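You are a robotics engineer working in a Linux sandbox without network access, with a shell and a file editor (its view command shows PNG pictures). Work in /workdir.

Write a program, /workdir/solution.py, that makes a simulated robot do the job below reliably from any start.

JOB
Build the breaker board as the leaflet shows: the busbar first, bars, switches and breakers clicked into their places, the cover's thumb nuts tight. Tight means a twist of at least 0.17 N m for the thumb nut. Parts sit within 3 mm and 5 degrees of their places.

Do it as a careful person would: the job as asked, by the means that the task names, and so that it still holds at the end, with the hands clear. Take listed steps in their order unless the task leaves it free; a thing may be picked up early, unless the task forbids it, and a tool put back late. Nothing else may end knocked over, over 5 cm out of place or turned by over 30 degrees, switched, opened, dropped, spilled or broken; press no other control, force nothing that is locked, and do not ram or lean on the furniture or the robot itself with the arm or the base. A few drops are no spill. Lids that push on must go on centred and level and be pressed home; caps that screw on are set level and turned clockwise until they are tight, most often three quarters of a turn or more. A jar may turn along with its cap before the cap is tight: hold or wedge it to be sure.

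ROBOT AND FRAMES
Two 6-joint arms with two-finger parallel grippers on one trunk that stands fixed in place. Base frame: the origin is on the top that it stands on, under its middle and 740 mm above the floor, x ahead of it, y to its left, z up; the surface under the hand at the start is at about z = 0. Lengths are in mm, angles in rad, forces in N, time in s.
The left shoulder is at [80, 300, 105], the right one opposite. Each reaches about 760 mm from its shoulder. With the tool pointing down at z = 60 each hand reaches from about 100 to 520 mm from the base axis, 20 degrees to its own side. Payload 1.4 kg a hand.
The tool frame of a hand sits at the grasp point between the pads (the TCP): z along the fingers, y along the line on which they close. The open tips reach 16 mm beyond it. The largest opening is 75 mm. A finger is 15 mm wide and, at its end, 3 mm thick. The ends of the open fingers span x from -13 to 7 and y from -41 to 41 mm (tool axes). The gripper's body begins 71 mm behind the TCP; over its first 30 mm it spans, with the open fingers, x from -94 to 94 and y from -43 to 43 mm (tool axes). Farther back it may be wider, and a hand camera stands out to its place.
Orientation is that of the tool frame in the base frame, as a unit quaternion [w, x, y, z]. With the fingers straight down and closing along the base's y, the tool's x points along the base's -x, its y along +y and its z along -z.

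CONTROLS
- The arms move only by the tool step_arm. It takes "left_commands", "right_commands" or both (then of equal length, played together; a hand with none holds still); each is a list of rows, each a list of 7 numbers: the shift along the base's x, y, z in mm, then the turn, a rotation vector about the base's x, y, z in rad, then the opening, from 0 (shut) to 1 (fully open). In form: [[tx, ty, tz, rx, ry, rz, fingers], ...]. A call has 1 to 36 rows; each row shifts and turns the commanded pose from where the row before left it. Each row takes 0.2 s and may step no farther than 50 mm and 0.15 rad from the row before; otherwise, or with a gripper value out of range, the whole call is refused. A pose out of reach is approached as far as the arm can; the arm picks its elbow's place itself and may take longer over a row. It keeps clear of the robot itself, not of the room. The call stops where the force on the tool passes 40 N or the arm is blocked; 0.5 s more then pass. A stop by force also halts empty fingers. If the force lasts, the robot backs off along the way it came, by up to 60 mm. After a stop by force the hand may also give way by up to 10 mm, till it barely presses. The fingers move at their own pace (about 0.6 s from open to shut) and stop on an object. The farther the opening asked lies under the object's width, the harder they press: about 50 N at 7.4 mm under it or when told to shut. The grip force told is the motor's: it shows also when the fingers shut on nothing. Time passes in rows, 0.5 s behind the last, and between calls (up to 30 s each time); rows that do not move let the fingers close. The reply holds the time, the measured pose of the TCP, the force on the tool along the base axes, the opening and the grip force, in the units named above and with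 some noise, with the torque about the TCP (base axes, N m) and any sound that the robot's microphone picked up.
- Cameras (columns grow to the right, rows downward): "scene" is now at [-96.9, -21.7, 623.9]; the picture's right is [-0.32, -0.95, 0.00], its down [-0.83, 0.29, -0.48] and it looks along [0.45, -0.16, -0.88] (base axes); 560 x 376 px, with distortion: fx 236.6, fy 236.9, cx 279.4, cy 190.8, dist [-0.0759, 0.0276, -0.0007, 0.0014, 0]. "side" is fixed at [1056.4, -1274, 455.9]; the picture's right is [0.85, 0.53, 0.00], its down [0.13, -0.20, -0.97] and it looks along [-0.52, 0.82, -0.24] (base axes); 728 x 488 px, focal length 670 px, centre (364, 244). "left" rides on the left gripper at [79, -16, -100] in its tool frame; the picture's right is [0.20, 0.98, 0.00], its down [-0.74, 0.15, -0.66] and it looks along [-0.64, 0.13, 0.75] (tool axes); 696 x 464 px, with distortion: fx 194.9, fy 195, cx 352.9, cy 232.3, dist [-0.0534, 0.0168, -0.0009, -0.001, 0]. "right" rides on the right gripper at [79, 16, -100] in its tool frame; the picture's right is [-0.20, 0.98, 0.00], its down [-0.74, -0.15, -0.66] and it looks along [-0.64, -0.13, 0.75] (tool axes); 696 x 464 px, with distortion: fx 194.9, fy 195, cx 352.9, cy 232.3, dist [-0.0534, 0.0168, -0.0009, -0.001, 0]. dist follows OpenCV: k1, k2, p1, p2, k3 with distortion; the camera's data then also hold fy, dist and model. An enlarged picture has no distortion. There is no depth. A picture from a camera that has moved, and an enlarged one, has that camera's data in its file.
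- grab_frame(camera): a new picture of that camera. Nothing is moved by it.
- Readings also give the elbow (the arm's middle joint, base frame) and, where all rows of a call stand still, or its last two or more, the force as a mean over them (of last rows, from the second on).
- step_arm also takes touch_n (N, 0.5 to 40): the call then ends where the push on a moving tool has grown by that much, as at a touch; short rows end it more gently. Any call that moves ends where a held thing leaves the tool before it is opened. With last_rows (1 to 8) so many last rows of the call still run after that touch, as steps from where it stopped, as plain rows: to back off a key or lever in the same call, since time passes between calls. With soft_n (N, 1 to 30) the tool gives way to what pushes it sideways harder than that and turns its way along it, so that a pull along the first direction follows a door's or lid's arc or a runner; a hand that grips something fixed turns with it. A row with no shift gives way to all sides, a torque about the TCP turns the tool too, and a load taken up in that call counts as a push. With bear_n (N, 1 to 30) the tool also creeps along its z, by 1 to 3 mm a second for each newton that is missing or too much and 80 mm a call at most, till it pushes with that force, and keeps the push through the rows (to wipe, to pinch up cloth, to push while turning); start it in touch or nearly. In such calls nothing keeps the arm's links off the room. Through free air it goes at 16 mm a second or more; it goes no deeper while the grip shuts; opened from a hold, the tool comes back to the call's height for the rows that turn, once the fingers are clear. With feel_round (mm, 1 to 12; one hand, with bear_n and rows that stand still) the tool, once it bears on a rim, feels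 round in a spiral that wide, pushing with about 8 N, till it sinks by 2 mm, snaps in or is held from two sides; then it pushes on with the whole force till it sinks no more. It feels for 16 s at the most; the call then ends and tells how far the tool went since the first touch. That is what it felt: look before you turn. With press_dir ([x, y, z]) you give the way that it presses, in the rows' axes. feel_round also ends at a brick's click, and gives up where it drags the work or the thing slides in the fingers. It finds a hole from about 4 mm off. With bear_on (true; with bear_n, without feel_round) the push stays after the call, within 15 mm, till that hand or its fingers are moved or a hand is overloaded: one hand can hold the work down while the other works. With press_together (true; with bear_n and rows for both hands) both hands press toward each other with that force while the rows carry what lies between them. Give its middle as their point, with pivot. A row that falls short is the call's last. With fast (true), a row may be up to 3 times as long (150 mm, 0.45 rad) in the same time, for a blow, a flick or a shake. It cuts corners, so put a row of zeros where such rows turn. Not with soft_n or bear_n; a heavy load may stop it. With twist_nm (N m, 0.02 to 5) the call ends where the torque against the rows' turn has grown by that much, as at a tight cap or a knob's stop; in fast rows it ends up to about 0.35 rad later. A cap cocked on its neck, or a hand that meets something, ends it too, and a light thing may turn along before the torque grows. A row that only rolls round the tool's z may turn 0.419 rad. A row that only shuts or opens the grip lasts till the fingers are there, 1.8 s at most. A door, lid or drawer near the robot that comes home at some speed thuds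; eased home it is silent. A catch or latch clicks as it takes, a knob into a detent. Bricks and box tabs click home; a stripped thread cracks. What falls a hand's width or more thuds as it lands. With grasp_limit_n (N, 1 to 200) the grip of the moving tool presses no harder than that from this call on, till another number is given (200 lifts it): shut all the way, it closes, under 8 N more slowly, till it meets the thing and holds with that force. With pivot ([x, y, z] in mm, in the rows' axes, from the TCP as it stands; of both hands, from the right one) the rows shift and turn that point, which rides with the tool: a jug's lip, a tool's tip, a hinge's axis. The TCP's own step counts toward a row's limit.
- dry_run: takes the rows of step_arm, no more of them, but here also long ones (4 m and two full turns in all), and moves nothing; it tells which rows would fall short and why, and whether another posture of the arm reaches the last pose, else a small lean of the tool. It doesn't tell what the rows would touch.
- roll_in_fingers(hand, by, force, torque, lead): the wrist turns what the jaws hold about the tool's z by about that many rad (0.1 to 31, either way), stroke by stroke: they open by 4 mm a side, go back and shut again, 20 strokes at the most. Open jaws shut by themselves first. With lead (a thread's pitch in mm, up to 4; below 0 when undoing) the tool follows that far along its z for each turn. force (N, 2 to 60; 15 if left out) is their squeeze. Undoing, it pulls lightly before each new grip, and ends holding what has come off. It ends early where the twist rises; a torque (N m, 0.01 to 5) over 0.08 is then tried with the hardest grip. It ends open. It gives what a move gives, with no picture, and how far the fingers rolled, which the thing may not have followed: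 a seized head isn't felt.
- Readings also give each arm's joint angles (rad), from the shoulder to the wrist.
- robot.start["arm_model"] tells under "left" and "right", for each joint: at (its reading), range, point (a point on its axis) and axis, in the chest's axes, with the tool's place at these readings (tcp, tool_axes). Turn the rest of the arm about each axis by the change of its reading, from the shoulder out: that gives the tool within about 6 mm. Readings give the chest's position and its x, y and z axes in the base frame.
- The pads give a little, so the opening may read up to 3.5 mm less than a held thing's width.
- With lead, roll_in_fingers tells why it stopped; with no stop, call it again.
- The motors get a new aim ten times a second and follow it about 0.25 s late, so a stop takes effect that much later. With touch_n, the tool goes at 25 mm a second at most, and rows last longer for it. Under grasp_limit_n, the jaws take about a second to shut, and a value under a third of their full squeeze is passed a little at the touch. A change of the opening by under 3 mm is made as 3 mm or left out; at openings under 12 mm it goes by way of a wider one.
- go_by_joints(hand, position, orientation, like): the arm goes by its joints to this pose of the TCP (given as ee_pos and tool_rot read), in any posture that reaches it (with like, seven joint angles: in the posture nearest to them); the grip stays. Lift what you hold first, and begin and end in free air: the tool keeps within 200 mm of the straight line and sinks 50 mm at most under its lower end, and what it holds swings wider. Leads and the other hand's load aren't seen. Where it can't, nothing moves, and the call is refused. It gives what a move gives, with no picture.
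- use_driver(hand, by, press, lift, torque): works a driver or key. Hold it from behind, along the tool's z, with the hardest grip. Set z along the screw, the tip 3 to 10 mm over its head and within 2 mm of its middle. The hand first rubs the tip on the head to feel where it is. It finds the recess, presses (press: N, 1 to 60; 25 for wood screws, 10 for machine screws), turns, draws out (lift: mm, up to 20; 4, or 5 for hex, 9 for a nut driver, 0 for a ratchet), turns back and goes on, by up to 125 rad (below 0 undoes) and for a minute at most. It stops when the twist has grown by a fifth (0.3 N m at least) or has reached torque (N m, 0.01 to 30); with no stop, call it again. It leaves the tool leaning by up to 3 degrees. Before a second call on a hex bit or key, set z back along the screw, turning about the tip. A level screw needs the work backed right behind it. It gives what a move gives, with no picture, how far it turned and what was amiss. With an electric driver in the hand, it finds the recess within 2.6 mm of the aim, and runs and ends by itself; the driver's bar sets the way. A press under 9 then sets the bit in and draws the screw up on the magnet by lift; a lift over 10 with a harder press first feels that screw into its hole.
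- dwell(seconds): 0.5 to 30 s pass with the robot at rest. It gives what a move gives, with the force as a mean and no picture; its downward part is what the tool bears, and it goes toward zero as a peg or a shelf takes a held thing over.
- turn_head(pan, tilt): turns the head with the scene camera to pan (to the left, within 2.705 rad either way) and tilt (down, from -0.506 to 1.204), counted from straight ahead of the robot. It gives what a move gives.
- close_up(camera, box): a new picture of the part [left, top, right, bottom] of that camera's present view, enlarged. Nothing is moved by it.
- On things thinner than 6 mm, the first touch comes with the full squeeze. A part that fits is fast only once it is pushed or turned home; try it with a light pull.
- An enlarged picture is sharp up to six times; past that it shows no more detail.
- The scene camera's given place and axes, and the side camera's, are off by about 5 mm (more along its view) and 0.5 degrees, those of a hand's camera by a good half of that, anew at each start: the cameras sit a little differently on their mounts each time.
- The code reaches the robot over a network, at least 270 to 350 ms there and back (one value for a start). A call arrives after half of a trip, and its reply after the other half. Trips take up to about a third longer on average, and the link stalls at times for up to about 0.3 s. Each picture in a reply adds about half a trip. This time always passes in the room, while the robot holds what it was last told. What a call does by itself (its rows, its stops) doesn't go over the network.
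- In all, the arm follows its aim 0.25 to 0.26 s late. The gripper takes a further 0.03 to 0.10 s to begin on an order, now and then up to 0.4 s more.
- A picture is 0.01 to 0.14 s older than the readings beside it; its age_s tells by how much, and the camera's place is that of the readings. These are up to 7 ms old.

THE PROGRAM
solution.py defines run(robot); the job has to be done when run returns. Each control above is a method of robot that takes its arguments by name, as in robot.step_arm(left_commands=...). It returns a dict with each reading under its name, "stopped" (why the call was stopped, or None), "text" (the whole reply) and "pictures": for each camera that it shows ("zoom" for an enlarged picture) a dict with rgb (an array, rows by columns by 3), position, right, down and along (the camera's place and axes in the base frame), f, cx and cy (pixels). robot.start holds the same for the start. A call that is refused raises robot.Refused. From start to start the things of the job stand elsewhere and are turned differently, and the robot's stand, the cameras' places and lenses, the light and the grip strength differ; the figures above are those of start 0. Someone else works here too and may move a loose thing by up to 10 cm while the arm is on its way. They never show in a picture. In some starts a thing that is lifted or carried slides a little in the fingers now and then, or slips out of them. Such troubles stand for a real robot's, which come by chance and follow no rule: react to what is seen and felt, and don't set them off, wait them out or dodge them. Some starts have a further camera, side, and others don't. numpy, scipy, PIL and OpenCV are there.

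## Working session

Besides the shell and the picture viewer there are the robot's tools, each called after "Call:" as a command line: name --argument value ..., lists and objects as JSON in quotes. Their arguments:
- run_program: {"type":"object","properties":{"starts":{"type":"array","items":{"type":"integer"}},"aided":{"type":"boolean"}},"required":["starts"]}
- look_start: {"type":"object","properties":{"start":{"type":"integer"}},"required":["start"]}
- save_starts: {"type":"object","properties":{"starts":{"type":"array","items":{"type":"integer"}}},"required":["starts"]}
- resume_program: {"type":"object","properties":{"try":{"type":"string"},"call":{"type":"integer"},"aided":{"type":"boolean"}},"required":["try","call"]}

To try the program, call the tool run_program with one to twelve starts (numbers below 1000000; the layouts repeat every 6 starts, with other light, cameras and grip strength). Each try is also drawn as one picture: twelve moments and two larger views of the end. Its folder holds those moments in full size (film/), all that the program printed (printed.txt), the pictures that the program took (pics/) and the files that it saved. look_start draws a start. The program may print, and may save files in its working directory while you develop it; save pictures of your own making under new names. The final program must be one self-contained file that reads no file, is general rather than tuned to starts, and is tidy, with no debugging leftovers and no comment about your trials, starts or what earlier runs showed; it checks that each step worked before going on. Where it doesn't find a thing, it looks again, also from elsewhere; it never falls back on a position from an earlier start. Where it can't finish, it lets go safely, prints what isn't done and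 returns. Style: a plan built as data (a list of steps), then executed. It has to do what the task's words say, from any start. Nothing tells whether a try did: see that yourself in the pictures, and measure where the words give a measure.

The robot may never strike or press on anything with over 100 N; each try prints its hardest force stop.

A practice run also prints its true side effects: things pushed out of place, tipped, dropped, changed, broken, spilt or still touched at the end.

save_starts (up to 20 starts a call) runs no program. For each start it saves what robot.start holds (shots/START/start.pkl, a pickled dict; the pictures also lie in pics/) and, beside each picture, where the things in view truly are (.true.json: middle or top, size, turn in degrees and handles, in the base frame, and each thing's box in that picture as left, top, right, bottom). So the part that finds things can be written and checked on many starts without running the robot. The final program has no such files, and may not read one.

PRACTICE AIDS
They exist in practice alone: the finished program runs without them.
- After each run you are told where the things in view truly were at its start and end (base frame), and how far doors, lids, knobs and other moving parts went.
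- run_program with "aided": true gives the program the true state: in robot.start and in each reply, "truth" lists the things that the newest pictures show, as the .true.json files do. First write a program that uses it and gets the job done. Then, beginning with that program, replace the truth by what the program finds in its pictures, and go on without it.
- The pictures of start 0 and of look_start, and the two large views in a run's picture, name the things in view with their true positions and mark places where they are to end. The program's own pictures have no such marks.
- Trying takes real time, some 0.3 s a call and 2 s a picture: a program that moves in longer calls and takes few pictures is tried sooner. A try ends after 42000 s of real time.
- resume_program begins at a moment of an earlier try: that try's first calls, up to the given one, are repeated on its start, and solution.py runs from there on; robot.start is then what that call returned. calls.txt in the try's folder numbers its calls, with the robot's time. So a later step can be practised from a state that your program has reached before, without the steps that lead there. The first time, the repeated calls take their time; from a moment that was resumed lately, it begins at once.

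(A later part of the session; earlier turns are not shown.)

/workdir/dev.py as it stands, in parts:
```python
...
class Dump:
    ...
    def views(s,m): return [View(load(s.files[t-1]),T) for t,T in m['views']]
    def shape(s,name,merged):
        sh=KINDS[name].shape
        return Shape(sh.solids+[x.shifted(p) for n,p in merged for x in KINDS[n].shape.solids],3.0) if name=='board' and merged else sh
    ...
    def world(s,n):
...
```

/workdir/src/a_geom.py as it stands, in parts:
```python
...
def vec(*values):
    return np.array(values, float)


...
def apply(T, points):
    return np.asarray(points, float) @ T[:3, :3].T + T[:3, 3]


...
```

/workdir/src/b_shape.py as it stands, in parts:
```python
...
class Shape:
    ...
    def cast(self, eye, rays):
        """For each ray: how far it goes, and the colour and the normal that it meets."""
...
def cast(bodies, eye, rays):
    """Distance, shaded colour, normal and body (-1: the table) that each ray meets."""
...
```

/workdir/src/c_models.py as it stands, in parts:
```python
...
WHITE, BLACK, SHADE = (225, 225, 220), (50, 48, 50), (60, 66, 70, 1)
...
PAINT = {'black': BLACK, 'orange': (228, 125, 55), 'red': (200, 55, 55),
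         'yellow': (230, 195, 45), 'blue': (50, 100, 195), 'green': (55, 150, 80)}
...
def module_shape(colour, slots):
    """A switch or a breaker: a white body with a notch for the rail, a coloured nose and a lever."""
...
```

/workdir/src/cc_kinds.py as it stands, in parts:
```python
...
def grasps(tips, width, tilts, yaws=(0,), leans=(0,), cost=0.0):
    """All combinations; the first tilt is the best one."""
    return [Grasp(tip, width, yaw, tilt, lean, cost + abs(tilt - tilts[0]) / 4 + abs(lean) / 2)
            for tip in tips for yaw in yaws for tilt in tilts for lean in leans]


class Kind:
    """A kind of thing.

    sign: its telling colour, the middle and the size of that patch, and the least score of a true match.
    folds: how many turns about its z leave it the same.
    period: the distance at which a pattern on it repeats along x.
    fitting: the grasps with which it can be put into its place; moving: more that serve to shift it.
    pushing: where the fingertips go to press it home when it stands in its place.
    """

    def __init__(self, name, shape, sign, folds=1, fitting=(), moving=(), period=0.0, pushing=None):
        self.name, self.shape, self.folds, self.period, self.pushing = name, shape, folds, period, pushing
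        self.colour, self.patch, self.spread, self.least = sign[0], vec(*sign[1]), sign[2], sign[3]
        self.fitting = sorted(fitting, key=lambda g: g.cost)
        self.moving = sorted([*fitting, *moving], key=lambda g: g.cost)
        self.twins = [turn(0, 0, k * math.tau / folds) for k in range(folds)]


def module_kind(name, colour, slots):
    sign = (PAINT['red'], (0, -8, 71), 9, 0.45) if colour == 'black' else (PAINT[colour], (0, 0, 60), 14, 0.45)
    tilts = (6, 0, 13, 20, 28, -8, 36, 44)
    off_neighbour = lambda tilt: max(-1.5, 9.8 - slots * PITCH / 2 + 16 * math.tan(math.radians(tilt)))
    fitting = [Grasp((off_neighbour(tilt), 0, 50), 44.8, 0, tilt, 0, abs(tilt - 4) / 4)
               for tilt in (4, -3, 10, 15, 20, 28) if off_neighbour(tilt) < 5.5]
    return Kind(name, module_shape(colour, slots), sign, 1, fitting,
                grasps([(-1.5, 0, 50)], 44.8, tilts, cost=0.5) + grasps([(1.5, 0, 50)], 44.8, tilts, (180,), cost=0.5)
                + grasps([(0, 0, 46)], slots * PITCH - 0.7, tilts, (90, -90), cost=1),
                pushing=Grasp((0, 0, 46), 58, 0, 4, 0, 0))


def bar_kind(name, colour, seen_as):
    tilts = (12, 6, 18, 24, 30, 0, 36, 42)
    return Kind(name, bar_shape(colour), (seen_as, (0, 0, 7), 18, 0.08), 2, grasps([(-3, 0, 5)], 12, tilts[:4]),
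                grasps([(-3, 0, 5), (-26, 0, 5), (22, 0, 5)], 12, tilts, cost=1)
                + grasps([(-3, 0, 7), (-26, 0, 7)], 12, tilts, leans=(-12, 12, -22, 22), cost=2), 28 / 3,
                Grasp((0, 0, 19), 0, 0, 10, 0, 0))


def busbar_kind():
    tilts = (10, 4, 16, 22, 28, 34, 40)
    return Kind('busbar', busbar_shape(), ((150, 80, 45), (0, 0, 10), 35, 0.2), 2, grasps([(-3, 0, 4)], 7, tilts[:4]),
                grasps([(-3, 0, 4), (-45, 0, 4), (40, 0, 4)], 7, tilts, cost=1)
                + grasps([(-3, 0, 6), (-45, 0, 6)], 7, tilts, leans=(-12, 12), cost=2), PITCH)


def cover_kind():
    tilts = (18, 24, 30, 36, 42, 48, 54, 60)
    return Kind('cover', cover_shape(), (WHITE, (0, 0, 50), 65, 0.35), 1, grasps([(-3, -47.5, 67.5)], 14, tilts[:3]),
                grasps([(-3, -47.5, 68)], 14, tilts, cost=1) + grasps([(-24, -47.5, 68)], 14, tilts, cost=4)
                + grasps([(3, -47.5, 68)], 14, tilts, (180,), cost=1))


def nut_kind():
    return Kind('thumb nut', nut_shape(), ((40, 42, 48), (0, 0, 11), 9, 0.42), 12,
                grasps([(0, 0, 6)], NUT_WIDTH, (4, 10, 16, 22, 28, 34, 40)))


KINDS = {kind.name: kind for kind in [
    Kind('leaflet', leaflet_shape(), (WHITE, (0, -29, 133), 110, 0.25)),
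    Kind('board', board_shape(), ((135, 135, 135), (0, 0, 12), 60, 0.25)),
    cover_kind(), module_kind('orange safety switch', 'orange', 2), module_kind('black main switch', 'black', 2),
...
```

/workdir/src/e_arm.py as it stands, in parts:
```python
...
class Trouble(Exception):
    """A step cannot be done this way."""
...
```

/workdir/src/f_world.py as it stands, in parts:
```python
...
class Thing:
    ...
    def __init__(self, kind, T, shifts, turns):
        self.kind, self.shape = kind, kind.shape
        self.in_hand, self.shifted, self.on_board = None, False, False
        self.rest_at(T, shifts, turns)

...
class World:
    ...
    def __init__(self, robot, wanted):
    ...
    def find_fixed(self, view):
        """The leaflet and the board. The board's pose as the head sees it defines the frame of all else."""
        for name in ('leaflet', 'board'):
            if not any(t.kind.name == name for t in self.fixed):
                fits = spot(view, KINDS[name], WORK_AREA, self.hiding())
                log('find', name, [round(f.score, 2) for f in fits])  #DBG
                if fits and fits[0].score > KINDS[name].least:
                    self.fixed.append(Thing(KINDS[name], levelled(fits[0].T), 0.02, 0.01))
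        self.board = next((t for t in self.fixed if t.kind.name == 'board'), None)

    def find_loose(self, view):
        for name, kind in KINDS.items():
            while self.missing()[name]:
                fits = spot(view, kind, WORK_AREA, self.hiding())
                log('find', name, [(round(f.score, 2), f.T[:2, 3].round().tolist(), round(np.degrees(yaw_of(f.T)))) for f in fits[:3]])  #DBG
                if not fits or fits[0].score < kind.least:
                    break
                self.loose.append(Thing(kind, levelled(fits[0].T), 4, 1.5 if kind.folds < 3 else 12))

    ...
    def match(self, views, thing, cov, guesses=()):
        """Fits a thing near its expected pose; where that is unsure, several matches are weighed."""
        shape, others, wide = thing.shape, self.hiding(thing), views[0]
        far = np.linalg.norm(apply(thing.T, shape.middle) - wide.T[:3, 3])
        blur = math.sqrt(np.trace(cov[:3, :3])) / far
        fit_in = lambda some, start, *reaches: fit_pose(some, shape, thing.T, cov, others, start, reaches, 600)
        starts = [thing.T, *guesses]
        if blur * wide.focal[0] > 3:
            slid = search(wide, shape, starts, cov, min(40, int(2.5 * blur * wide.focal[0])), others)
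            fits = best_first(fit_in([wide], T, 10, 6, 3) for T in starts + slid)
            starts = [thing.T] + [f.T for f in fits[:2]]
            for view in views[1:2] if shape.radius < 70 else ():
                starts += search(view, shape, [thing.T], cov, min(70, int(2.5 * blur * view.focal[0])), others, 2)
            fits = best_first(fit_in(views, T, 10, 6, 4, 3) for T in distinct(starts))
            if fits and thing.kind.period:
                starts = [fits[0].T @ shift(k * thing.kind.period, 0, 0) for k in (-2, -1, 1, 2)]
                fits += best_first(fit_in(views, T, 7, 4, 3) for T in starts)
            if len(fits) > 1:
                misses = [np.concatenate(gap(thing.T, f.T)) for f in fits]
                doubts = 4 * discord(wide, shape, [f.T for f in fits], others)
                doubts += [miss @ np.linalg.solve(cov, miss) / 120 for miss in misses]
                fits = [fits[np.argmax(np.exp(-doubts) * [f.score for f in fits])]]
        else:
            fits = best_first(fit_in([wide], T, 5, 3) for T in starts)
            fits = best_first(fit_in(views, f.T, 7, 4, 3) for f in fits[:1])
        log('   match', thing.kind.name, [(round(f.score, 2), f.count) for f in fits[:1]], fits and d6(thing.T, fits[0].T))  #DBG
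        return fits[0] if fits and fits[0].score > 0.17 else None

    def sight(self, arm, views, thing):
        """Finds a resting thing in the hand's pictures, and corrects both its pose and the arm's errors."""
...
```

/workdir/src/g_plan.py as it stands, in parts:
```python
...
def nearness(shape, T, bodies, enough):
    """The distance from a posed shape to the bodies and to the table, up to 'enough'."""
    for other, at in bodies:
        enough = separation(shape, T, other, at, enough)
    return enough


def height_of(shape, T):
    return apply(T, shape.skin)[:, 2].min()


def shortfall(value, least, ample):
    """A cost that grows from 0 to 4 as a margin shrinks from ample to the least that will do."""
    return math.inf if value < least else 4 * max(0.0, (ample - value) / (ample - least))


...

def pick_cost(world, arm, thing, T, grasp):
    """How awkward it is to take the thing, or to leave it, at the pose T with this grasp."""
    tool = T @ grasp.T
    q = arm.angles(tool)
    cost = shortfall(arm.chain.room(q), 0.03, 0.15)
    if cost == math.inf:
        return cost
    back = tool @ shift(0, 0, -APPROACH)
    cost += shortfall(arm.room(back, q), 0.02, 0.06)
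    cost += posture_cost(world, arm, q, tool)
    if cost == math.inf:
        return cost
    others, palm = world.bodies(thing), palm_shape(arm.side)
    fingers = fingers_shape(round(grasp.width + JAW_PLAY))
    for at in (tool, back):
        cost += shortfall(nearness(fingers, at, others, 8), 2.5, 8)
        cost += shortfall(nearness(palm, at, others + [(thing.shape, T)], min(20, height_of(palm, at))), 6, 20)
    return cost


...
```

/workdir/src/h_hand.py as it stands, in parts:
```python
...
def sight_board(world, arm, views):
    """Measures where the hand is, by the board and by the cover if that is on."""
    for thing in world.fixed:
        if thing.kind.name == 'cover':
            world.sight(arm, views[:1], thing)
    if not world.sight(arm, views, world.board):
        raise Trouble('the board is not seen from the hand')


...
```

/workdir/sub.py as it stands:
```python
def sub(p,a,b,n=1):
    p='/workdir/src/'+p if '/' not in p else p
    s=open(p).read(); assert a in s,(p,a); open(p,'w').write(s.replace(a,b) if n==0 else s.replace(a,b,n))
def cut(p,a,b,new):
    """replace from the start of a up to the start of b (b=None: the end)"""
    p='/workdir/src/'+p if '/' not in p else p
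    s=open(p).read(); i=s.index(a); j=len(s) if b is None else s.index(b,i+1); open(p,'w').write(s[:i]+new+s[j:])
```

```bash
cd /workdir && cp -r src src_bak3 && cat sub.py lg test_plan.py && cat > /tmp/e1.py <<'EOF'
from sub import *
f='src/cc_kinds.py'
sub(f,"""    sign: its telling colour, the middle and the size of that patch, and the least score of a true match.
""","""    sign: its telling colour, the middle and the size of that patch.
    least: the least scores of a true match, as the head and as a hand sees it.
""")
sub(f,"def __init__(self, name, shape, sign, folds=1,","def __init__(self, name, shape, sign, least, folds=1,")
sub(f,"""        self.colour, self.patch, self.spread, self.least = sign[0], vec(*sign[1]), sign[2], sign[3]
""","""        self.colour, self.patch, self.spread = sign[0], vec(*sign[1]), sign[2]
        self.least_afar, self.least_near = least
""")
sub(f,"(0, -8, 71), 9, 0.45) if colour == 'black' else (PAINT[colour], (0, 0, 60), 14, 0.45)","(0, -8, 71), 9) if colour == 'black' else (PAINT[colour], (0, 0, 60), 14)")
sub(f,"module_shape(colour, slots), sign, 1, fitting,","module_shape(colour, slots), sign, (0.45, 0.2), 1, fitting,")
sub(f,"""(seen_as, (0, 0, 7), 18, 0.08), 2, grasps([(-3, 0, 5)], 12, tilts[:4]),
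""","""(seen_as, (0, 0, 7), 18), (0.08, 0.2), 2,
                grasps([(-3, 0, 5)], 12, tilts[:4]),
""")
sub(f,"""((150, 80, 45), (0, 0, 10), 35, 0.2), 2, grasps([(-3, 0, 4)], 7, tilts[:4]),
""","""((150, 80, 45), (0, 0, 10), 35), (0.2, 0.2), 2,
                grasps([(-3, 0, 4)], 7, tilts[:4]),
""")
sub(f,"""(WHITE, (0, 0, 50), 65, 0.35), 1, grasps([(-3, -47.5, 67.5)], 14, tilts[:3]),
""","""(WHITE, (0, 0, 50), 65), (0.35, 0.33), 1,
                grasps([(-3, -47.5, 67.5)], 14, tilts[:3]),
""")
sub(f,"(0, 0, 11), 9, 0.42), 12,","(0, 0, 11), 9), (0.42, 0.3), 12,")
sub(f,"(0, -29, 133), 110, 0.25))","(0, -29, 133), 110), (0.25, 0.2))")
sub(f,"(0, 0, 12), 60, 0.25))","(0, 0, 12), 60), (0.25, 0.18))")
f='src/f_world.py'
sub(f,"KINDS[name].least:","KINDS[name].least_afar:")
sub(f,"kind.least:","kind.least_afar:")
sub(f,"fits[0].score > 0.17 else","fits[0].score > thing.kind.least_near else")
f='src/h_hand.py'
cut(f,"    for thing in world.fixed:\n        if thing.kind.name == 'cover':","        raise Trouble('the board is not seen from the hand')","""    seen = [world.sight(arm, views[:1], thing) for thing in world.fixed if thing.kind.name == 'cover']
    if not any(seen + [world.sight(arm, views, world.board)]):
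""")
EOF
python3 /tmp/e1.py; grep -n "least" *.py | grep -v solution | head; sed -n '/^def sight_board/,/^def look/p' src/h_hand.py
```

```text
def sub(p,a,b,n=1):
    p='/workdir/src/'+p if '/' not in p else p
    s=open(p).read(); assert a in s,(p,a); open(p,'w').write(s.replace(a,b) if n==0 else s.replace(a,b,n))
def cut(p,a,b,new):
    """replace from the start of a up to the start of b (b=None: the end)"""
    p='/workdir/src/'+p if '/' not in p else p
    s=open(p).read(); i=s.index(a); j=len(s) if b is None else s.index(b,i+1); open(p,'w').write(s[:i]+new+s[j:])
#!/usr/bin/env python3
# lg run start from to [pattern to drop]
import sys,re,glob
f=glob.glob(f'/workdir/runs/{sys.argv[1]}_start{sys.argv[2]}/log.txt')[0]; a,b=int(sys.argv[3]),int(sys.argv[4]); drop=sys.argv[5] if len(sys.argv)>5 else 'truth|find'
n=0
for l in open(f):
    m=re.match(r'\[(\d+)\]',l); n=int(m[1]) if m else n
    if a<=n<=b and not re.search(drop,l): print(re.sub(r'\[ ','[',re.sub(r'\s+',' ',l))[:170])
exec(open('dev.py').read())
import time,sys
def desc(o):
    if o is None: return 'NONE'
    G=o.grasp.T; tip=apply(G,(0,0,16)).round(); return f'{o.arm.side[0]} c{o.cost:.1f} tip {tip} tilt {np.degrees(np.arccos(-G[2,2])):.0f} lean {np.degrees(o.grasp.lean):.0f} w{o.grasp.width:.0f}'
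only=[a for a in sys.argv[1:] if not a.isdigit()]
for s in map(int,[a for a in sys.argv[1:] if a.isdigit()]):
    w=World(Fake(s),[st.part for st in PLAN]); F=pickle.load(open(f'found{s}.pkl','rb'))
    for n,T in F: (w.fixed if n in('leaflet','board') else w.loose).append(Thing(KINDS[n],levelled(T),4,1))
    w.board=w.fixed[1]; v=pano(s); v.even_out(TABLE_SAMPLES); w.map_table(v)
    print('layout',s%6); fits=[]
    for st in PLAN:
        n,p=st.part,st.place; t0=time.time(); t=[t for t in w.loose if t.kind.name==n][0]
        if not only or any(o in n for o in only):
            opts=fittings(w,t,w.board.T@shift(*p),w.board.T[:3,:3]@(2*st.aside,0,st.rise)); fits.append(round(opts[0].cost,1) if opts else None)
            if opts:
                d=direct_move(w,t,opts); line=f' {n[:8]} {t.T[:2,3].round()}: '+desc(d); c=d.cost-opts[0].cost if d else 99
                if c>5:
                    m=shifting_move(w,t,opts[0]); line+=' | shift '+desc(m)+(f' to {m.end[:2,3]}' if m else ''); c=min(c,m.cost if m else 99)
                if c>5 or only: print(re.sub(r'\s+',' ',line),f'{time.time()-t0:.0f}s',flush=True)
        w.build_in(t,p,n.endswith(('switch','breaker')))
    print(' fits',fits)
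t3.py:2:from scipy.optimize import least_squares
t3.py:27:    r=least_squares(res,np.zeros(22)); print(mode,r.cost,r.x.round(1)); res(r.x,True)
def sight_board(world, arm, views):
    """Measures where the hand is, by the board and by the cover if that is on."""
    seen = [world.sight(arm, views[:1], thing) for thing in world.fixed if thing.kind.name == 'cover']
    if not any(seen + [world.sight(arm, views, world.board)]):
        raise Trouble('the board is not seen from the hand')


def look(world, arm, slip=0.4):
```

```bash
cd /workdir && cat > /tmp/e2.py <<'EOF'
from sub import *
f='src/g_plan.py'
sub(f,'''def pick_cost(''','''def share_seen(shape, T, eye, bodies):
    """How much of a posed shape the bodies leave in sight."""
    rays = apply(T, shape.skin[::len(shape.skin) // 30 + 1]) - eye
    far = np.linalg.norm(rays, axis=1)
    return np.mean(cast(bodies, eye, rays / far[:, None])[0] > far - 1)


def pick_cost(''')
sub(f,'''        cost += shortfall(nearness(palm, at, others + [(thing.shape, T)], min(20, height_of(palm, at))), 6, 20)
    return cost
''','''        cost += shortfall(nearness(palm, at, others + [(thing.shape, T)], min(20, height_of(palm, at))), 6, 20)
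    return cost + shortfall(share_seen(thing.shape, T, (back @ arm.mount)[:3, 3], others), 0.3, 0.85)
''')
EOF
python3 /tmp/e2.py; time python3 test_plan.py 12 13 14 15 16 17
```

```text
layout 0
 thumb nu [ 355. -280.]: r c6.0 tip [0. 0. 6.] tilt 28 lean 0 w24 | shift r c6.1 tip [0. 0. 6.] tilt 28 lean 0 w24 to [ 370. -350.] 2s
 fits [0.0, 0.0, 0.0, 0.0, 0.0, 0.0, 0.0, 0.0, 0.1, 1.5, 1.5, 3.7, 0.0, 3.0]
layout 1
 fits [0.0, 0.0, 0.0, 0.0, 0.0, 0.0, 0.0, 0.0, 0.0, 0.0, 0.0, 1.5, 0.0, 2.7]
layout 2
 cover [ 674. -311.]: NONE | shift r c7.1 tip [ -3. -48. 68.] tilt 42 lean 0 w14 to [ 520. -410.] 0s
 fits [0.0, 0.0, 0.0, 0.0, 0.0, 0.0, 0.6, 1.5, 1.5, 1.5, 2.8, 3.3, 0.0, 4.5]
layout 3
 cover [ 688. -302.]: NONE | shift r c12.8 tip [ -3. -48. 68.] tilt 48 lean 0 w14 to [ 520. -410.] 1s
 fits [0.0, 0.0, 0.0, 0.0, 0.0, 0.0, 0.0, 0.0, 1.2, 1.5, 1.5, 3.0, 0.0, 3.0]
layout 4
 green ea [ 554. -382.]: NONE | shift r c8.7 tip [-3. 0. 7.] tilt 17 lean 12 w12 to [ 520. -410.] 1s
 cover [ 661. -314.]: NONE | shift r c5.6 tip [ -3. -48. 68.] tilt 36 lean 0 w14 to [ 520. -410.] 0s
 thumb nu [ 292. -223.]: r c5.7 tip [0. 0. 6.] tilt 22 lean 0 w24 | shift r c5.8 tip [0. 0. 6.] tilt 22 lean 0 w24 to [ 280. -260.] 2s
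 thumb nu [270. -72.]: r c8.4 tip [0. 0. 6.] tilt 34 lean 0 w24 | shift r c8.6 tip [0. 0. 6.] tilt 34 lean 0 w24 to [220. -50.] 2s
 fits [0.0, 0.0, 0.0, 0.0, 0.0, 0.0, 0.0, 0.0, 1.3, 1.5, 1.5, 3.8, 0.0, 3.0]
layout 5
 green ea [ 594. -462.]: NONE | shift r c9.9 tip [-26. 0. 7.] tilt 17 lean 12 w12 to [ 490. -470.] 2s
 cover [ 669. -374.]: NONE | shift r c7.0 tip [ -3. -48. 68.] tilt 42 lean 0 w14 to [ 520. -410.] 0s
 fits [0.0, 0.0, 0.0, 0.0, 0.0, 0.0, 0.0, 0.0, 1.2, 1.5, 1.5, 3.0, 0.0, 3.0]
real	0m43.477s
user	0m43.259s
sys	0m0.482s
```

```bash
cd /workdir && ./mk
```

```text
(no output)
```

Call:
run_program --starts '[42,43,44,45,46,47]' --aided true

```text
start 42: the program ran to its end; ended at 2054 s after 1210 calls; force stops 0; side effects: none; picture: runs/029_start42/film.png
truly, at the start (base frame, mm): comb busbar middle [437.0, -408.0, 10.0], turned -21.0 degrees; breaker board cover middle [661.0, -305.0, 41.0], turned -43.0 degrees; blue neutral bar middle [491.0, -336.0, 10.0], turned -57.0 degrees; green earth bar middle [594.0, -419.0, 10.0], turned -34.0 degrees; black main switch middle [326.0, 147.0, 37.0], turned -11.0 degrees; orange safety switch middle [213.0, -238.0, 37.0], turned -66.0 degrees; red breaker middle [219.0, -54.0, 37.0], turned -54.0 degrees; yellow breaker middle [360.0, 1.0, 37.0], turned -58.0 degrees; yellow breaker middle [123.0, 44.0, 37.0], turned -71.0 degrees; blue breaker middle [126.0, -107.0, 37.0], turned -72.0 degrees; blue breaker middle [220.0, 194.0, 37.0], turned -43.0 degrees; green breaker middle [335.0, 50.0, 37.0], turned -49.0 degrees; thumb nut middle [300.0, -280.0, 9.0], turned -62.0 degrees; thumb nut middle [367.0, -284.0, 9.0], turned -48.0 degrees; torch middle [297.0, 410.0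, 22.0], turned -25.0 degrees; leaflet middle [639.0, 34.0, 133.0], turned -44.0 degrees
truly, at the end (base frame, mm): comb busbar middle [385.0, -182.0, 14.0], turned -45.0 degrees; breaker board cover middle [411.0, -155.0, 55.0], turned -45.0 degrees; blue neutral bar middle [421.0, -76.0, 28.0], turned -45.0 degrees; green earth bar middle [489.0, -144.0, 28.0], turned -45.0 degrees; black main switch middle [359.0, -105.0, 62.0], turned -45.0 degrees; orange safety switch middle [385.0, -130.0, 62.0], turned -45.0 degrees; red breaker middle [404.0, -149.0, 62.0], turned -45.0 degrees; yellow breaker middle [416.0, -162.0, 62.0], turned -45.0 degrees; yellow breaker middle [429.0, -175.0, 62.0], turned -45.0 degrees; blue breaker middle [442.0, -187.0, 62.0], turned -45.0 degrees; blue breaker middle [455.0, -200.0, 62.0], turned -45.0 degrees; green breaker middle [467.0, -213.0, 62.0], turned -45.0 degrees; thumb nut middle [294.0, -127.0, 86.0], turned -38.0 degrees; thumb nut middle [526.0, -184.0, 86.0], turned -160.0 degrees; torch middle [297.0, 410.0, 22.0], turned -25.0 degrees; leaflet middle [639.0, 34.0, 133.0], turned -44.0 degrees
why None
calls 1210 pics 440 sim 2054s real 2023s cpu 158s built 14

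start 43: the program ran to its end; ended at 1976 s after 1219 calls; force stops 0; side effects: none; picture: runs/029_start43/film.png
truly, at the start (base frame, mm): comb busbar middle [339.0, -476.0, 10.0], turned -59.0 degrees; breaker board cover middle [636.0, -340.0, 41.0], turned -42.0 degrees; blue neutral bar middle [468.0, -399.0, 10.0], turned -45.0 degrees; green earth bar middle [534.0, -513.0, 10.0], turned -39.0 degrees; black main switch middle [251.0, 72.0, 37.0], turned -30.0 degrees; orange safety switch middle [128.0, -158.0, 37.0], turned -37.0 degrees; red breaker middle [36.0, -86.0, 37.0], turned -53.0 degrees; yellow breaker middle [200.0, -57.0, 37.0], turned -27.0 degrees; yellow breaker middle [59.0, 113.0, 37.0], turned -73.0 degrees; blue breaker middle [240.0, -100.0, 37.0], turned -28.0 degrees; blue breaker middle [111.0, -2.0, 37.0], turned -29.0 degrees; green breaker middle [184.0, 124.0, 37.0], turned -67.0 degrees; thumb nut middle [266.0, -270.0, 9.0], turned -37.0 degrees; thumb nut middle [320.0, -323.0, 9.0], turned -39.0 degrees; torch middle [262.0, 375.0, 22.0], turned -25.0 degrees; leaflet middle [648.0, -26.0, 133.0], turned -46.0 degrees
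truly, at the end (base frame, mm): comb busbar middle [349.0, -217.0, 14.0], turned -45.0 degrees; breaker board cover middle [375.0, -190.0, 55.0], turned -45.0 degrees; blue neutral bar middle [386.0, -112.0, 28.0], turned -45.0 degrees; green earth bar middle [454.0, -180.0, 28.0], turned -45.0 degrees; black main switch middle [324.0, -140.0, 62.0], turned -45.0 degrees; orange safety switch middle [349.0, -165.0, 62.0], turned -45.0 degrees; red breaker middle [368.0, -185.0, 62.0], turned -45.0 degrees; yellow breaker middle [381.0, -197.0, 62.0], turned -45.0 degrees; yellow breaker middle [394.0, -210.0, 62.0], turned -45.0 degrees; blue breaker middle [419.0, -235.0, 62.0], turned -45.0 degrees; blue breaker middle [407.0, -223.0, 62.0], turned -45.0 degrees; green breaker middle [432.0, -248.0, 62.0], turned -45.0 degrees; thumb nut middle [491.0, -219.0, 86.0], turned -180.0 degrees; thumb nut middle [259.0, -163.0, 86.0], turned -169.0 degrees; torch middle [262.0, 375.0, 22.0], turned -25.0 degrees; leaflet middle [648.0, -26.0, 133.0], turned -46.0 degrees
why None
calls 1219 pics 416 sim 1976s real 1970s cpu 147s built 14

start 44: the program ran to its end; ended at 2033 s after 1199 calls; force stops 0; side effects: none; picture: runs/029_start44/film.png
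truly, at the start (base frame, mm): comb busbar middle [376.0, -443.0, 10.0], turned -40.0 degrees; breaker board cover middle [665.0, -325.0, 41.0], turned -51.0 degrees; blue neutral bar middle [430.0, -337.0, 10.0], turned -37.0 degrees; green earth bar middle [556.0, -447.0, 10.0], turned -52.0 degrees; black main switch middle [261.0, 43.0, 37.0], turned -41.0 degrees; orange safety switch middle [213.0, -216.0, 37.0], turned -62.0 degrees; red breaker middle [110.0, 21.0, 37.0], turned -65.0 degrees; yellow breaker middle [375.0, 37.0, 37.0], turned -46.0 degrees; yellow breaker middle [58.0, 90.0, 37.0], turned -66.0 degrees; blue breaker middle [153.0, -20.0, 37.0], turned -31.0 degrees; blue breaker middle [278.0, 195.0, 37.0], turned -63.0 degrees; green breaker middle [354.0, 105.0, 37.0], turned -45.0 degrees; thumb nut middle [288.0, -248.0, 9.0], turned -64.0 degrees; thumb nut middle [353.0, -311.0, 9.0], turned -60.0 degrees; torch middle [297.0, 410.0, 22.0], turned -25.0 degrees; leaflet middle [638.0, 48.0, 133.0], turned -46.0 degrees
truly, at the end (base frame, mm): comb busbar middle [384.0, -182.0, 14.0], turned -45.0 degrees; breaker board cover middle [411.0, -156.0, 55.0], turned -45.0 degrees; blue neutral bar middle [421.0, -76.0, 28.0], turned -45.0 degrees; green earth bar middle [489.0, -144.0, 28.0], turned -45.0 degrees; black main switch middle [359.0, -105.0, 62.0], turned -45.0 degrees; orange safety switch middle [385.0, -130.0, 62.0], turned -45.0 degrees; red breaker middle [404.0, -149.0, 62.0], turned -45.0 degrees; yellow breaker middle [416.0, -162.0, 62.0], turned -45.0 degrees; yellow breaker middle [429.0, -175.0, 62.0], turned -45.0 degrees; blue breaker middle [442.0, -187.0, 62.0], turned -45.0 degrees; blue breaker middle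 [455.0, -200.0, 62.0], turned -45.0 degrees; green breaker middle [467.0, -213.0, 62.0], turned -45.0 degrees; thumb nut middle [294.0, -127.0, 86.0], turned -62.0 degrees; thumb nut middle [526.0, -184.0, 86.0], turned -84.0 degrees; torch middle [297.0, 410.0, 22.0], turned -25.0 degrees; leaflet middle [638.0, 48.0, 133.0], turned -46.0 degrees
[1087] TROUBLE the thumb nut is not where it was
why None
calls 1199 pics 421 sim 2033s real 2012s cpu 158s built 14

start 45: the program ran to its end; ended at 2271 s after 1265 calls; force stops 0; side effects: none; picture: runs/029_start45/film.png
truly, at the start (base frame, mm): comb busbar middle [418.0, -408.0, 10.0], turned -59.0 degrees; breaker board cover middle [700.0, -302.0, 41.0], turned -52.0 degrees; blue neutral bar middle [506.0, -327.0, 10.0], turned -72.0 degrees; green earth bar middle [575.0, -491.0, 10.0], turned -14.0 degrees; black main switch middle [353.0, 155.0, 37.0], turned -73.0 degrees; orange safety switch middle [176.0, -94.0, 37.0], turned -67.0 degrees; red breaker middle [133.0, 23.0, 37.0], turned -64.0 degrees; yellow breaker middle [402.0, 74.0, 37.0], turned -40.0 degrees; yellow breaker middle [84.0, -78.0, 37.0], turned -41.0 degrees; blue breaker middle [240.0, 24.0, 37.0], turned -28.0 degrees; blue breaker middle [120.0, 130.0, 37.0], turned -67.0 degrees; green breaker middle [202.0, 101.0, 37.0], turned -59.0 degrees; thumb nut middle [259.0, -195.0, 9.0], turned -23.0 degrees; thumb nut middle [280.0, -247.0, 9.0], turned -27.0 degrees; torch middle [297.0, 410.0, 22.0], turned -25.0 degrees; leaflet middle [656.0, 61.0, 133.0], turned -46.0 degrees
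truly, at the end (base frame, mm): comb busbar middle [385.0, -182.0, 14.0], turned -45.0 degrees; breaker board cover middle [411.0, -155.0, 55.0], turned -45.0 degrees; blue neutral bar middle [421.0, -76.0, 28.0], turned 135.0 degrees; green earth bar middle [489.0, -144.0, 28.0], turned -45.0 degrees; black main switch middle [359.0, -105.0, 62.0], turned -45.0 degrees; orange safety switch middle [385.0, -130.0, 62.0], turned -45.0 degrees; red breaker middle [404.0, -149.0, 62.0], turned -45.0 degrees; yellow breaker middle [416.0, -162.0, 62.0], turned -45.0 degrees; yellow breaker middle [429.0, -175.0, 62.0], turned -45.0 degrees; blue breaker middle [442.0, -187.0, 62.0], turned -45.0 degrees; blue breaker middle [455.0, -200.0, 62.0], turned -45.0 degrees; green breaker middle [467.0, -213.0, 62.0], turned -45.0 degrees; thumb nut middle [526.0, -184.0, 86.0], turned -128.0 degrees; thumb nut middle [294.0, -127.0, 86.0], turned -15.0 degrees; torch middle [297.0, 410.0, 22.0], turned -25.0 degrees; leaflet middle [656.0, 61.0, 133.0], turned -46.0 degrees
[68] TROUBLE the blue neutral bar is not where it was
[247] TROUBLE a part has slipped out of the fingers
why None
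calls 1265 pics 456 sim 2271s real 2185s cpu 189s built 14

start 46: the program ran to its end; ended at 2097 s after 1267 calls; force stops 0; side effects: none; picture: runs/029_start46/film.png
truly, at the start (base frame, mm): comb busbar middle [410.0, -455.0, 10.0], turned -76.0 degrees; breaker board cover middle [675.0, -326.0, 41.0], turned -45.0 degrees; blue neutral bar middle [496.0, -322.0, 10.0], turned -52.0 degrees; green earth bar middle [567.0, -396.0, 10.0], turned -73.0 degrees; black main switch middle [302.0, 95.0, 37.0], turned -63.0 degrees; orange safety switch middle [176.0, -131.0, 37.0], turned -34.0 degrees; red breaker middle [117.0, 18.0, 37.0], turned -65.0 degrees; yellow breaker middle [347.0, 23.0, 37.0], turned -73.0 degrees; yellow breaker middle [67.0, 110.0, 37.0], turned -11.0 degrees; blue breaker middle [97.0, -111.0, 37.0], turned -46.0 degrees; blue breaker middle [166.0, -4.0, 37.0], turned -43.0 degrees; green breaker middle [213.0, 140.0, 37.0], turned -41.0 degrees; thumb nut middle [275.0, -78.0, 9.0], turned -57.0 degrees; thumb nut middle [297.0, -233.0, 9.0], turned -47.0 degrees; torch middle [297.0, 410.0, 22.0], turned -25.0 degrees; leaflet middle [700.0, -44.0, 133.0], turned -47.0 degrees
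truly, at the end (base frame, mm): comb busbar middle [385.0, -182.0, 14.0], turned -45.0 degrees; breaker board cover middle [411.0, -155.0, 55.0], turned -45.0 degrees; blue neutral bar middle [421.0, -76.0, 28.0], turned -45.0 degrees; green earth bar middle [489.0, -144.0, 28.0], turned -45.0 degrees; black main switch middle [359.0, -105.0, 62.0], turned -45.0 degrees; orange safety switch middle [385.0, -130.0, 62.0], turned -45.0 degrees; red breaker middle [404.0, -149.0, 62.0], turned -45.0 degrees; yellow breaker middle [416.0, -162.0, 62.0], turned -45.0 degrees; yellow breaker middle [429.0, -175.0, 62.0], turned -45.0 degrees; blue breaker middle [455.0, -200.0, 62.0], turned -45.0 degrees; blue breaker middle [442.0, -187.0, 62.0], turned -45.0 degrees; green breaker middle [467.0, -213.0, 62.0], turned -45.0 degrees; thumb nut middle [526.0, -184.0, 86.0], turned -74.0 degrees; thumb nut middle [294.0, -127.0, 86.0], turned -157.0 degrees; torch middle [297.0, 410.0, 22.0], turned -25.0 degrees
why None
calls 1267 pics 447 sim 2097s real 2068s cpu 165s built 14

start 47: the program ran to its end; ended at 2142 s after 1248 calls; force stops 0; side effects: none; picture: runs/029_start47/film.png
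truly, at the start (base frame, mm): comb busbar middle [472.0, -414.0, 10.0], turned -22.0 degrees; breaker board cover middle [673.0, -363.0, 41.0], turned -47.0 degrees; blue neutral bar middle [502.0, -354.0, 10.0], turned -45.0 degrees; green earth bar middle [596.0, -449.0, 10.0], turned -49.0 degrees; black main switch middle [388.0, 103.0, 37.0], turned -14.0 degrees; orange safety switch middle [193.0, -221.0, 37.0], turned -75.0 degrees; red breaker middle [133.0, 12.0, 37.0], turned -58.0 degrees; yellow breaker middle [257.0, -43.0, 37.0], turned -45.0 degrees; yellow breaker middle [49.0, 95.0, 37.0], turned -30.0 degrees; blue breaker middle [189.0, -6.0, 37.0], turned -47.0 degrees; blue breaker middle [135.0, 103.0, 37.0], turned -60.0 degrees; green breaker middle [243.0, 146.0, 37.0], turned -74.0 degrees; thumb nut middle [302.0, -237.0, 9.0], turned -45.0 degrees; thumb nut middle [323.0, -296.0, 9.0], turned -54.0 degrees; torch middle [297.0, 410.0, 22.0], turned -25.0 degrees; leaflet middle [739.0, -100.0, 133.0], turned -49.0 degrees
truly, at the end (base frame, mm): comb busbar middle [384.0, -182.0, 14.0], turned -45.0 degrees; breaker board cover middle [411.0, -155.0, 55.0], turned -45.0 degrees; blue neutral bar middle [421.0, -76.0, 28.0], turned -45.0 degrees; green earth bar middle [489.0, -144.0, 28.0], turned -45.0 degrees; black main switch middle [359.0, -105.0, 62.0], turned -45.0 degrees; orange safety switch middle [385.0, -130.0, 62.0], turned -45.0 degrees; red breaker middle [404.0, -149.0, 62.0], turned -45.0 degrees; yellow breaker middle [416.0, -162.0, 62.0], turned -45.0 degrees; yellow breaker middle [429.0, -175.0, 62.0], turned -45.0 degrees; blue breaker middle [442.0, -187.0, 62.0], turned -45.0 degrees; blue breaker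 middle [455.0, -200.0, 62.0], turned -45.0 degrees; green breaker middle [467.0, -213.0, 62.0], turned -45.0 degrees; thumb nut middle [526.0, -184.0, 86.0], turned -101.0 degrees; thumb nut middle [294.0, -127.0, 86.0], turned -44.0 degrees; torch middle [297.0, 410.0, 22.0], turned -25.0 degrees
why None
calls 1248 pics 427 sim 2142s real 2128s cpu 151s built 14
```

View /workdir/runs/029_start45/film.png

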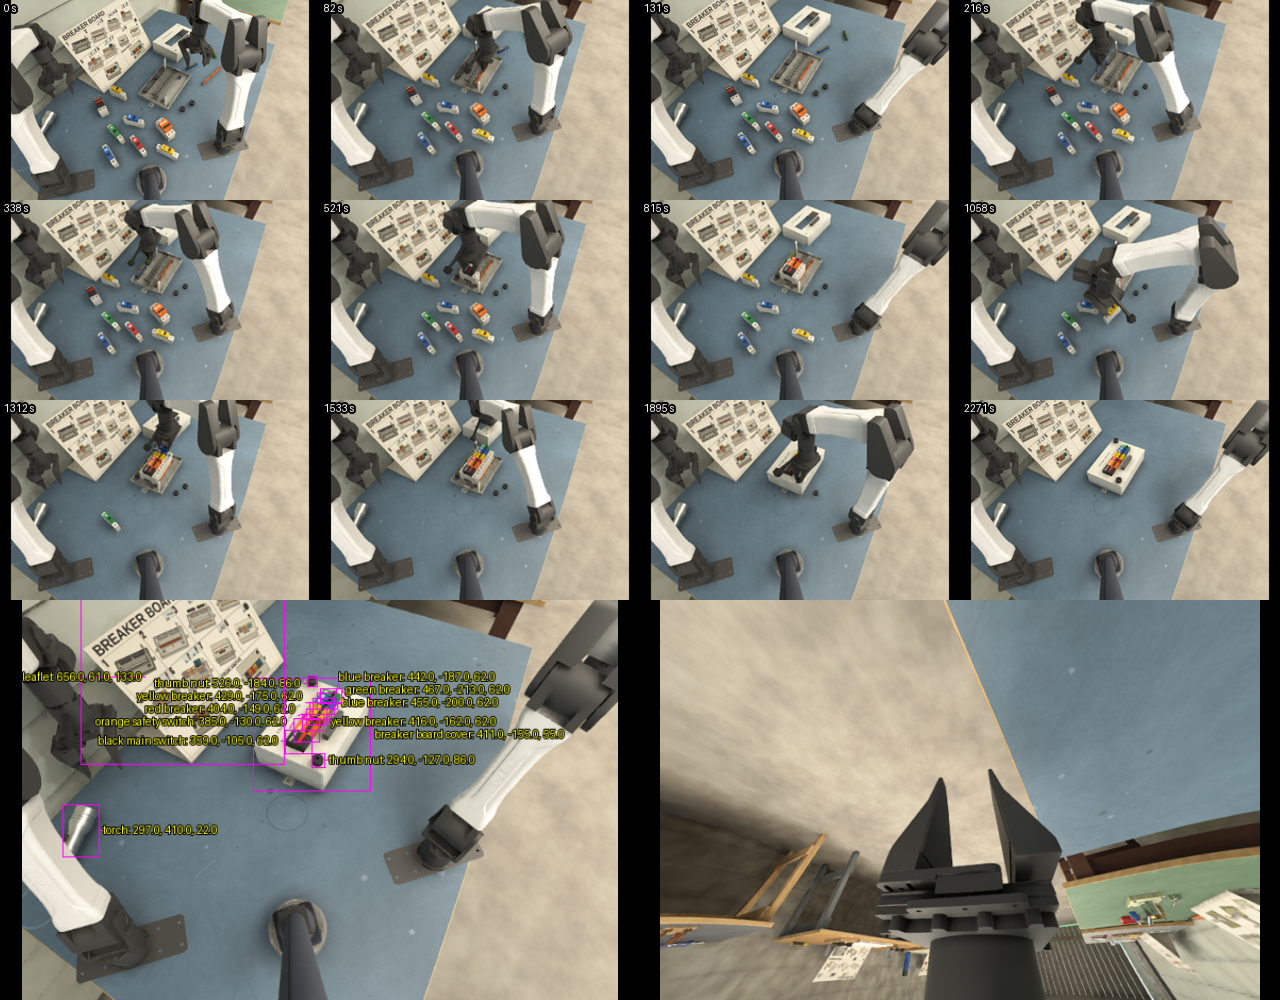

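```bash
cd /workdir; ./lg 029 45 225 275 'find|match' | head -50; ./lg 029 44 1075 1100 'find|truth' | head -20
```

```text
[225] truth black main switch [309.0, 23.0, 38.0] -6.0 {'tilt': 1, 'foot_top_z': [0.0, 77.0]} 
[226] put down [-1.7 2.4 -0.9 0.9 0.5 0.2] [-1. 1.4 3.3] 
[228] truth black main switch [309.0, 23.0, 37.0] -6.0 {'tilt': 0, 'foot_top_z': [0.0, 75.0]} 
[231] MOVE black main switch [309.1 12.4] right cost 0.1 tip [-2. 0. 50.] tilt 4 lean 0 w 45 direct 
[231] travel left [394. 287. 106.] height 170 spare 1.0 margins [14. 20.] 
[232] travel right [303. 13. 111.] height 120 spare 1 margins [22. 20.] 
[242] at grasp [0.4 0.1 -0.5 -0.2 0.1 0. ] [1.7 2.7 0.2] 
[244] truth black main switch [309.0, 23.0, 60.0] -6.0 {'tilt': 0, 'foot_top_z': [23.0, 97.0]} 
[246] in hand [0.3 -0.1 -0.2 -0.1 -0.1 0.1] 44.5 
[246] travel right [366. -121. 124.] height 145 spare 1 margins [22. 19.] 
[247] truth black main switch [326.0, 38.0, 37.0] 5.0 {'tilt': 0, 'foot_top_z': [0.0, 75.0]} 
[247] ! step_arm stopped in row 4 (right hand): the held thing left the tool; the commanded pose is now the measured one ['stopped in row 4 (right hand): the held thing l
[247] TROUBLE a part has slipped out of the fingers 
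[249] travel right [214. -620. 121.] height 170 spare -0.3 margins [-0. 22.] 
[262] STEP 3 black main switch t=440 
[262] MOVE black main switch [327.9 26.7] right cost 1.5 tip [-1. 0. 50.] tilt 10 lean 0 w 45 direct 
[262] travel right [316. 26. 110.] height 120 spare 1 margins [22. 19.] 
[274] at grasp [-0.4 0.5 -0.4 -0. 0. -0.1] [-1.3 -1.8 -1.7] 
[275] truth black main switch [326.0, 39.0, 37.0] 5.0 {'tilt': 0, 'foot_top_z': [0.0, 75.0]} 
[1075] match cover [(0.72, 288)] [0.5 -0.5 -0. 0. 0.2 -0.1] 
[1075] match board [(0.44, 70)] [0. -0.9 0. -0.1 0. 0.1] 
[1075] match thumb nut [(0.67, 465)] [-1. 0.3 -0.2 0. -0.2 -2. ] 
[1075] seated thumb nut [-0.9 0.3 1.8 0. -0.2 -2. ] 
[1075] STEP 13 thumb nut t=1734 
[1075] MOVE thumb nut [351.5 -316.1] right cost 3.0 tip [0. 0. 6.] tilt 16 lean 0 w 24 direct 
[1075] travel right [339. -328. 65.] height 145 spare 1.0 margins [13. 22.] 
[1087] match thumb nut [(0.04, 379)] [17.2 13.2 2.2 0.1 -0.2 0.3] 
[1087] TROUBLE the thumb nut is not where it was 
[1089] travel right [226. -599. 121.] height 0 spare 1 margins [22 22] 
```

```bash
cd /workdir && ls runs | sed 's/_start.*//' | uniq -c | tr '\n' ' '; echo; for f in $(grep -l "left the tool\|slipped out" runs/*/log.txt runs/*/printed.txt 2>/dev/null | xargs -n1 dirname | sort -u); do echo == $f; cat $f/log.txt $f/printed.txt 2>/dev/null | grep -B4 -A1 "left the tool" | grep -v match | cut -c1-190 | head -8; done; grep -h "in hand" runs/02[89]*/log.txt | python3 -c "
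import sys,re,numpy as np
A=np.array([[float(x) for x in re.findall(r'-?\d+\.\d*',l)][:6] for l in sys.stdin]); print(len(A), (np.abs(A[:,:3]).max(1)>3).sum(), (np.abs(A[:,3:]).max(1)>4).sum())"
```

```text
      1 002       6 003       1 004       1 005       1 006       1 007       1 008       1 009       1 010       1 011       1 012       1 013       1 014       6 015       1 016       1 017       1 018       1 019       1 020       1 021       1 022       1 023       1 024       1 025       1 026       2 027      12 028       6 029 
== runs/021_start18
[701]   at grasp [-1.   1.8 -0.6  0.1 -1.2 -0. ] [3.2 0.  2.7]
[706]   in hand [-2.5  0.8 -0.2  0.4  1.  -0.1] 13.6
[706]    travel right [ 522. -459.  103.] height 120 spare 0.8 margins [11. 22.]
[707]    ! step_arm stopped in row 9 (right hand): the held thing left the tool; the commanded pose is now the measured one ['stopped in row 9 (right hand): the held thing left the tool; the
[707] TROUBLE a part has slipped out of the fingers
== runs/022_start18
[647]   at grasp [ 0.6 -0.6  0.7 -0.3  0.2  0. ] [1.7 1.3 2.3]
[648]       truth green breaker [332.0, 43.0, 37.0] -7.0 {'tilt': 0, 'foot_top_z': [0.0, 75.0]}
[649]       truth green breaker [326.0, 50.0, 38.0] -7.0 {'tilt': 3, 'foot_top_z': [0.0, 75.0]}
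[649]    ! step_arm stopped in row 5 (right hand): the held thing left the tool; the commanded pose is now the measured one ['stopped in row 5 (right hand): the held thing left the tool; the
[649] TROUBLE a part has slipped out of the fingers
== runs/026_start24
[132]       truth thumb nut [294.0, -127.0, 86.0] -120.0 {'tilt': 0, 'foot_top_z': [77.0, 95.0]}
[133]   back [-7. -3. -1.  7.  8.  2.] [ 2.4 -4.  24.6] [2.2 1.  0.7]
[135]   grip 24.2 23.6 [2.5 1.5 1. ]
[136]    ! step_arm stopped in row 17 (right hand): the held thing left the tool; the commanded pose is now the measured one ['stopped in row 17 (right hand): the held thing left the tool; t
[136]   fwd [0. 0. 0. 0. 0. 0.] [ 3.   1.  25.7] [-1.9 -1.3  0.1] [ 3. -7.  5.] 23.8
[137]   fwd [ -5. -17.  23. -10. -16.  70.] [ 0.8 -1.3 24.9] [0.8 0.7 2.9] [-11.  -3.  46.] 23.8
[139]   back [-3.  4. -2.  2.  5.  4.] [ 2.4 -1.8 22.6] [ 2.1  1.8 -0.5]
[140]   grip 24.2 23.6 [1.4 1.  0.4]
== runs/028_start36
[325]   in hand [-1.7 -1.5 -3.8 -1.3  0.2  0.6] 44.5
[325]    travel right [ 403. -133.  127.] height 200 spare 1.0 margins [22. 13.]
[326]       truth orange safety switch [226.0, -234.0, 37.0] -66.0 {'tilt': 0, 'foot_top_z': [0.0, 75.0]}
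[326]    ! step_arm stopped in row 5 (right hand): the held thing left the tool; the commanded pose is now the measured one ['stopped in row 5 (right hand): the held thing left the tool; the
[326] TROUBLE a part has slipped out of the fingers
== runs/029_start45
[246]   in hand [ 0.3 -0.1 -0.2 -0.1 -0.1  0.1] 44.5
[246]    travel right [ 366. -121.  124.] height 145 spare 1 margins [22. 19.]
[247]       truth black main switch [326.0, 38.0, 37.0] 5.0 {'tilt': 0, 'foot_top_z': [0.0, 75.0]}
[247]    ! step_arm stopped in row 4 (right hand): the held thing left the tool; the commanded pose is now the measured one ['stopped in row 4 (right hand): the held thing left the tool; the
[247] TROUBLE a part has slipped out of the fingers
322 11 2
```

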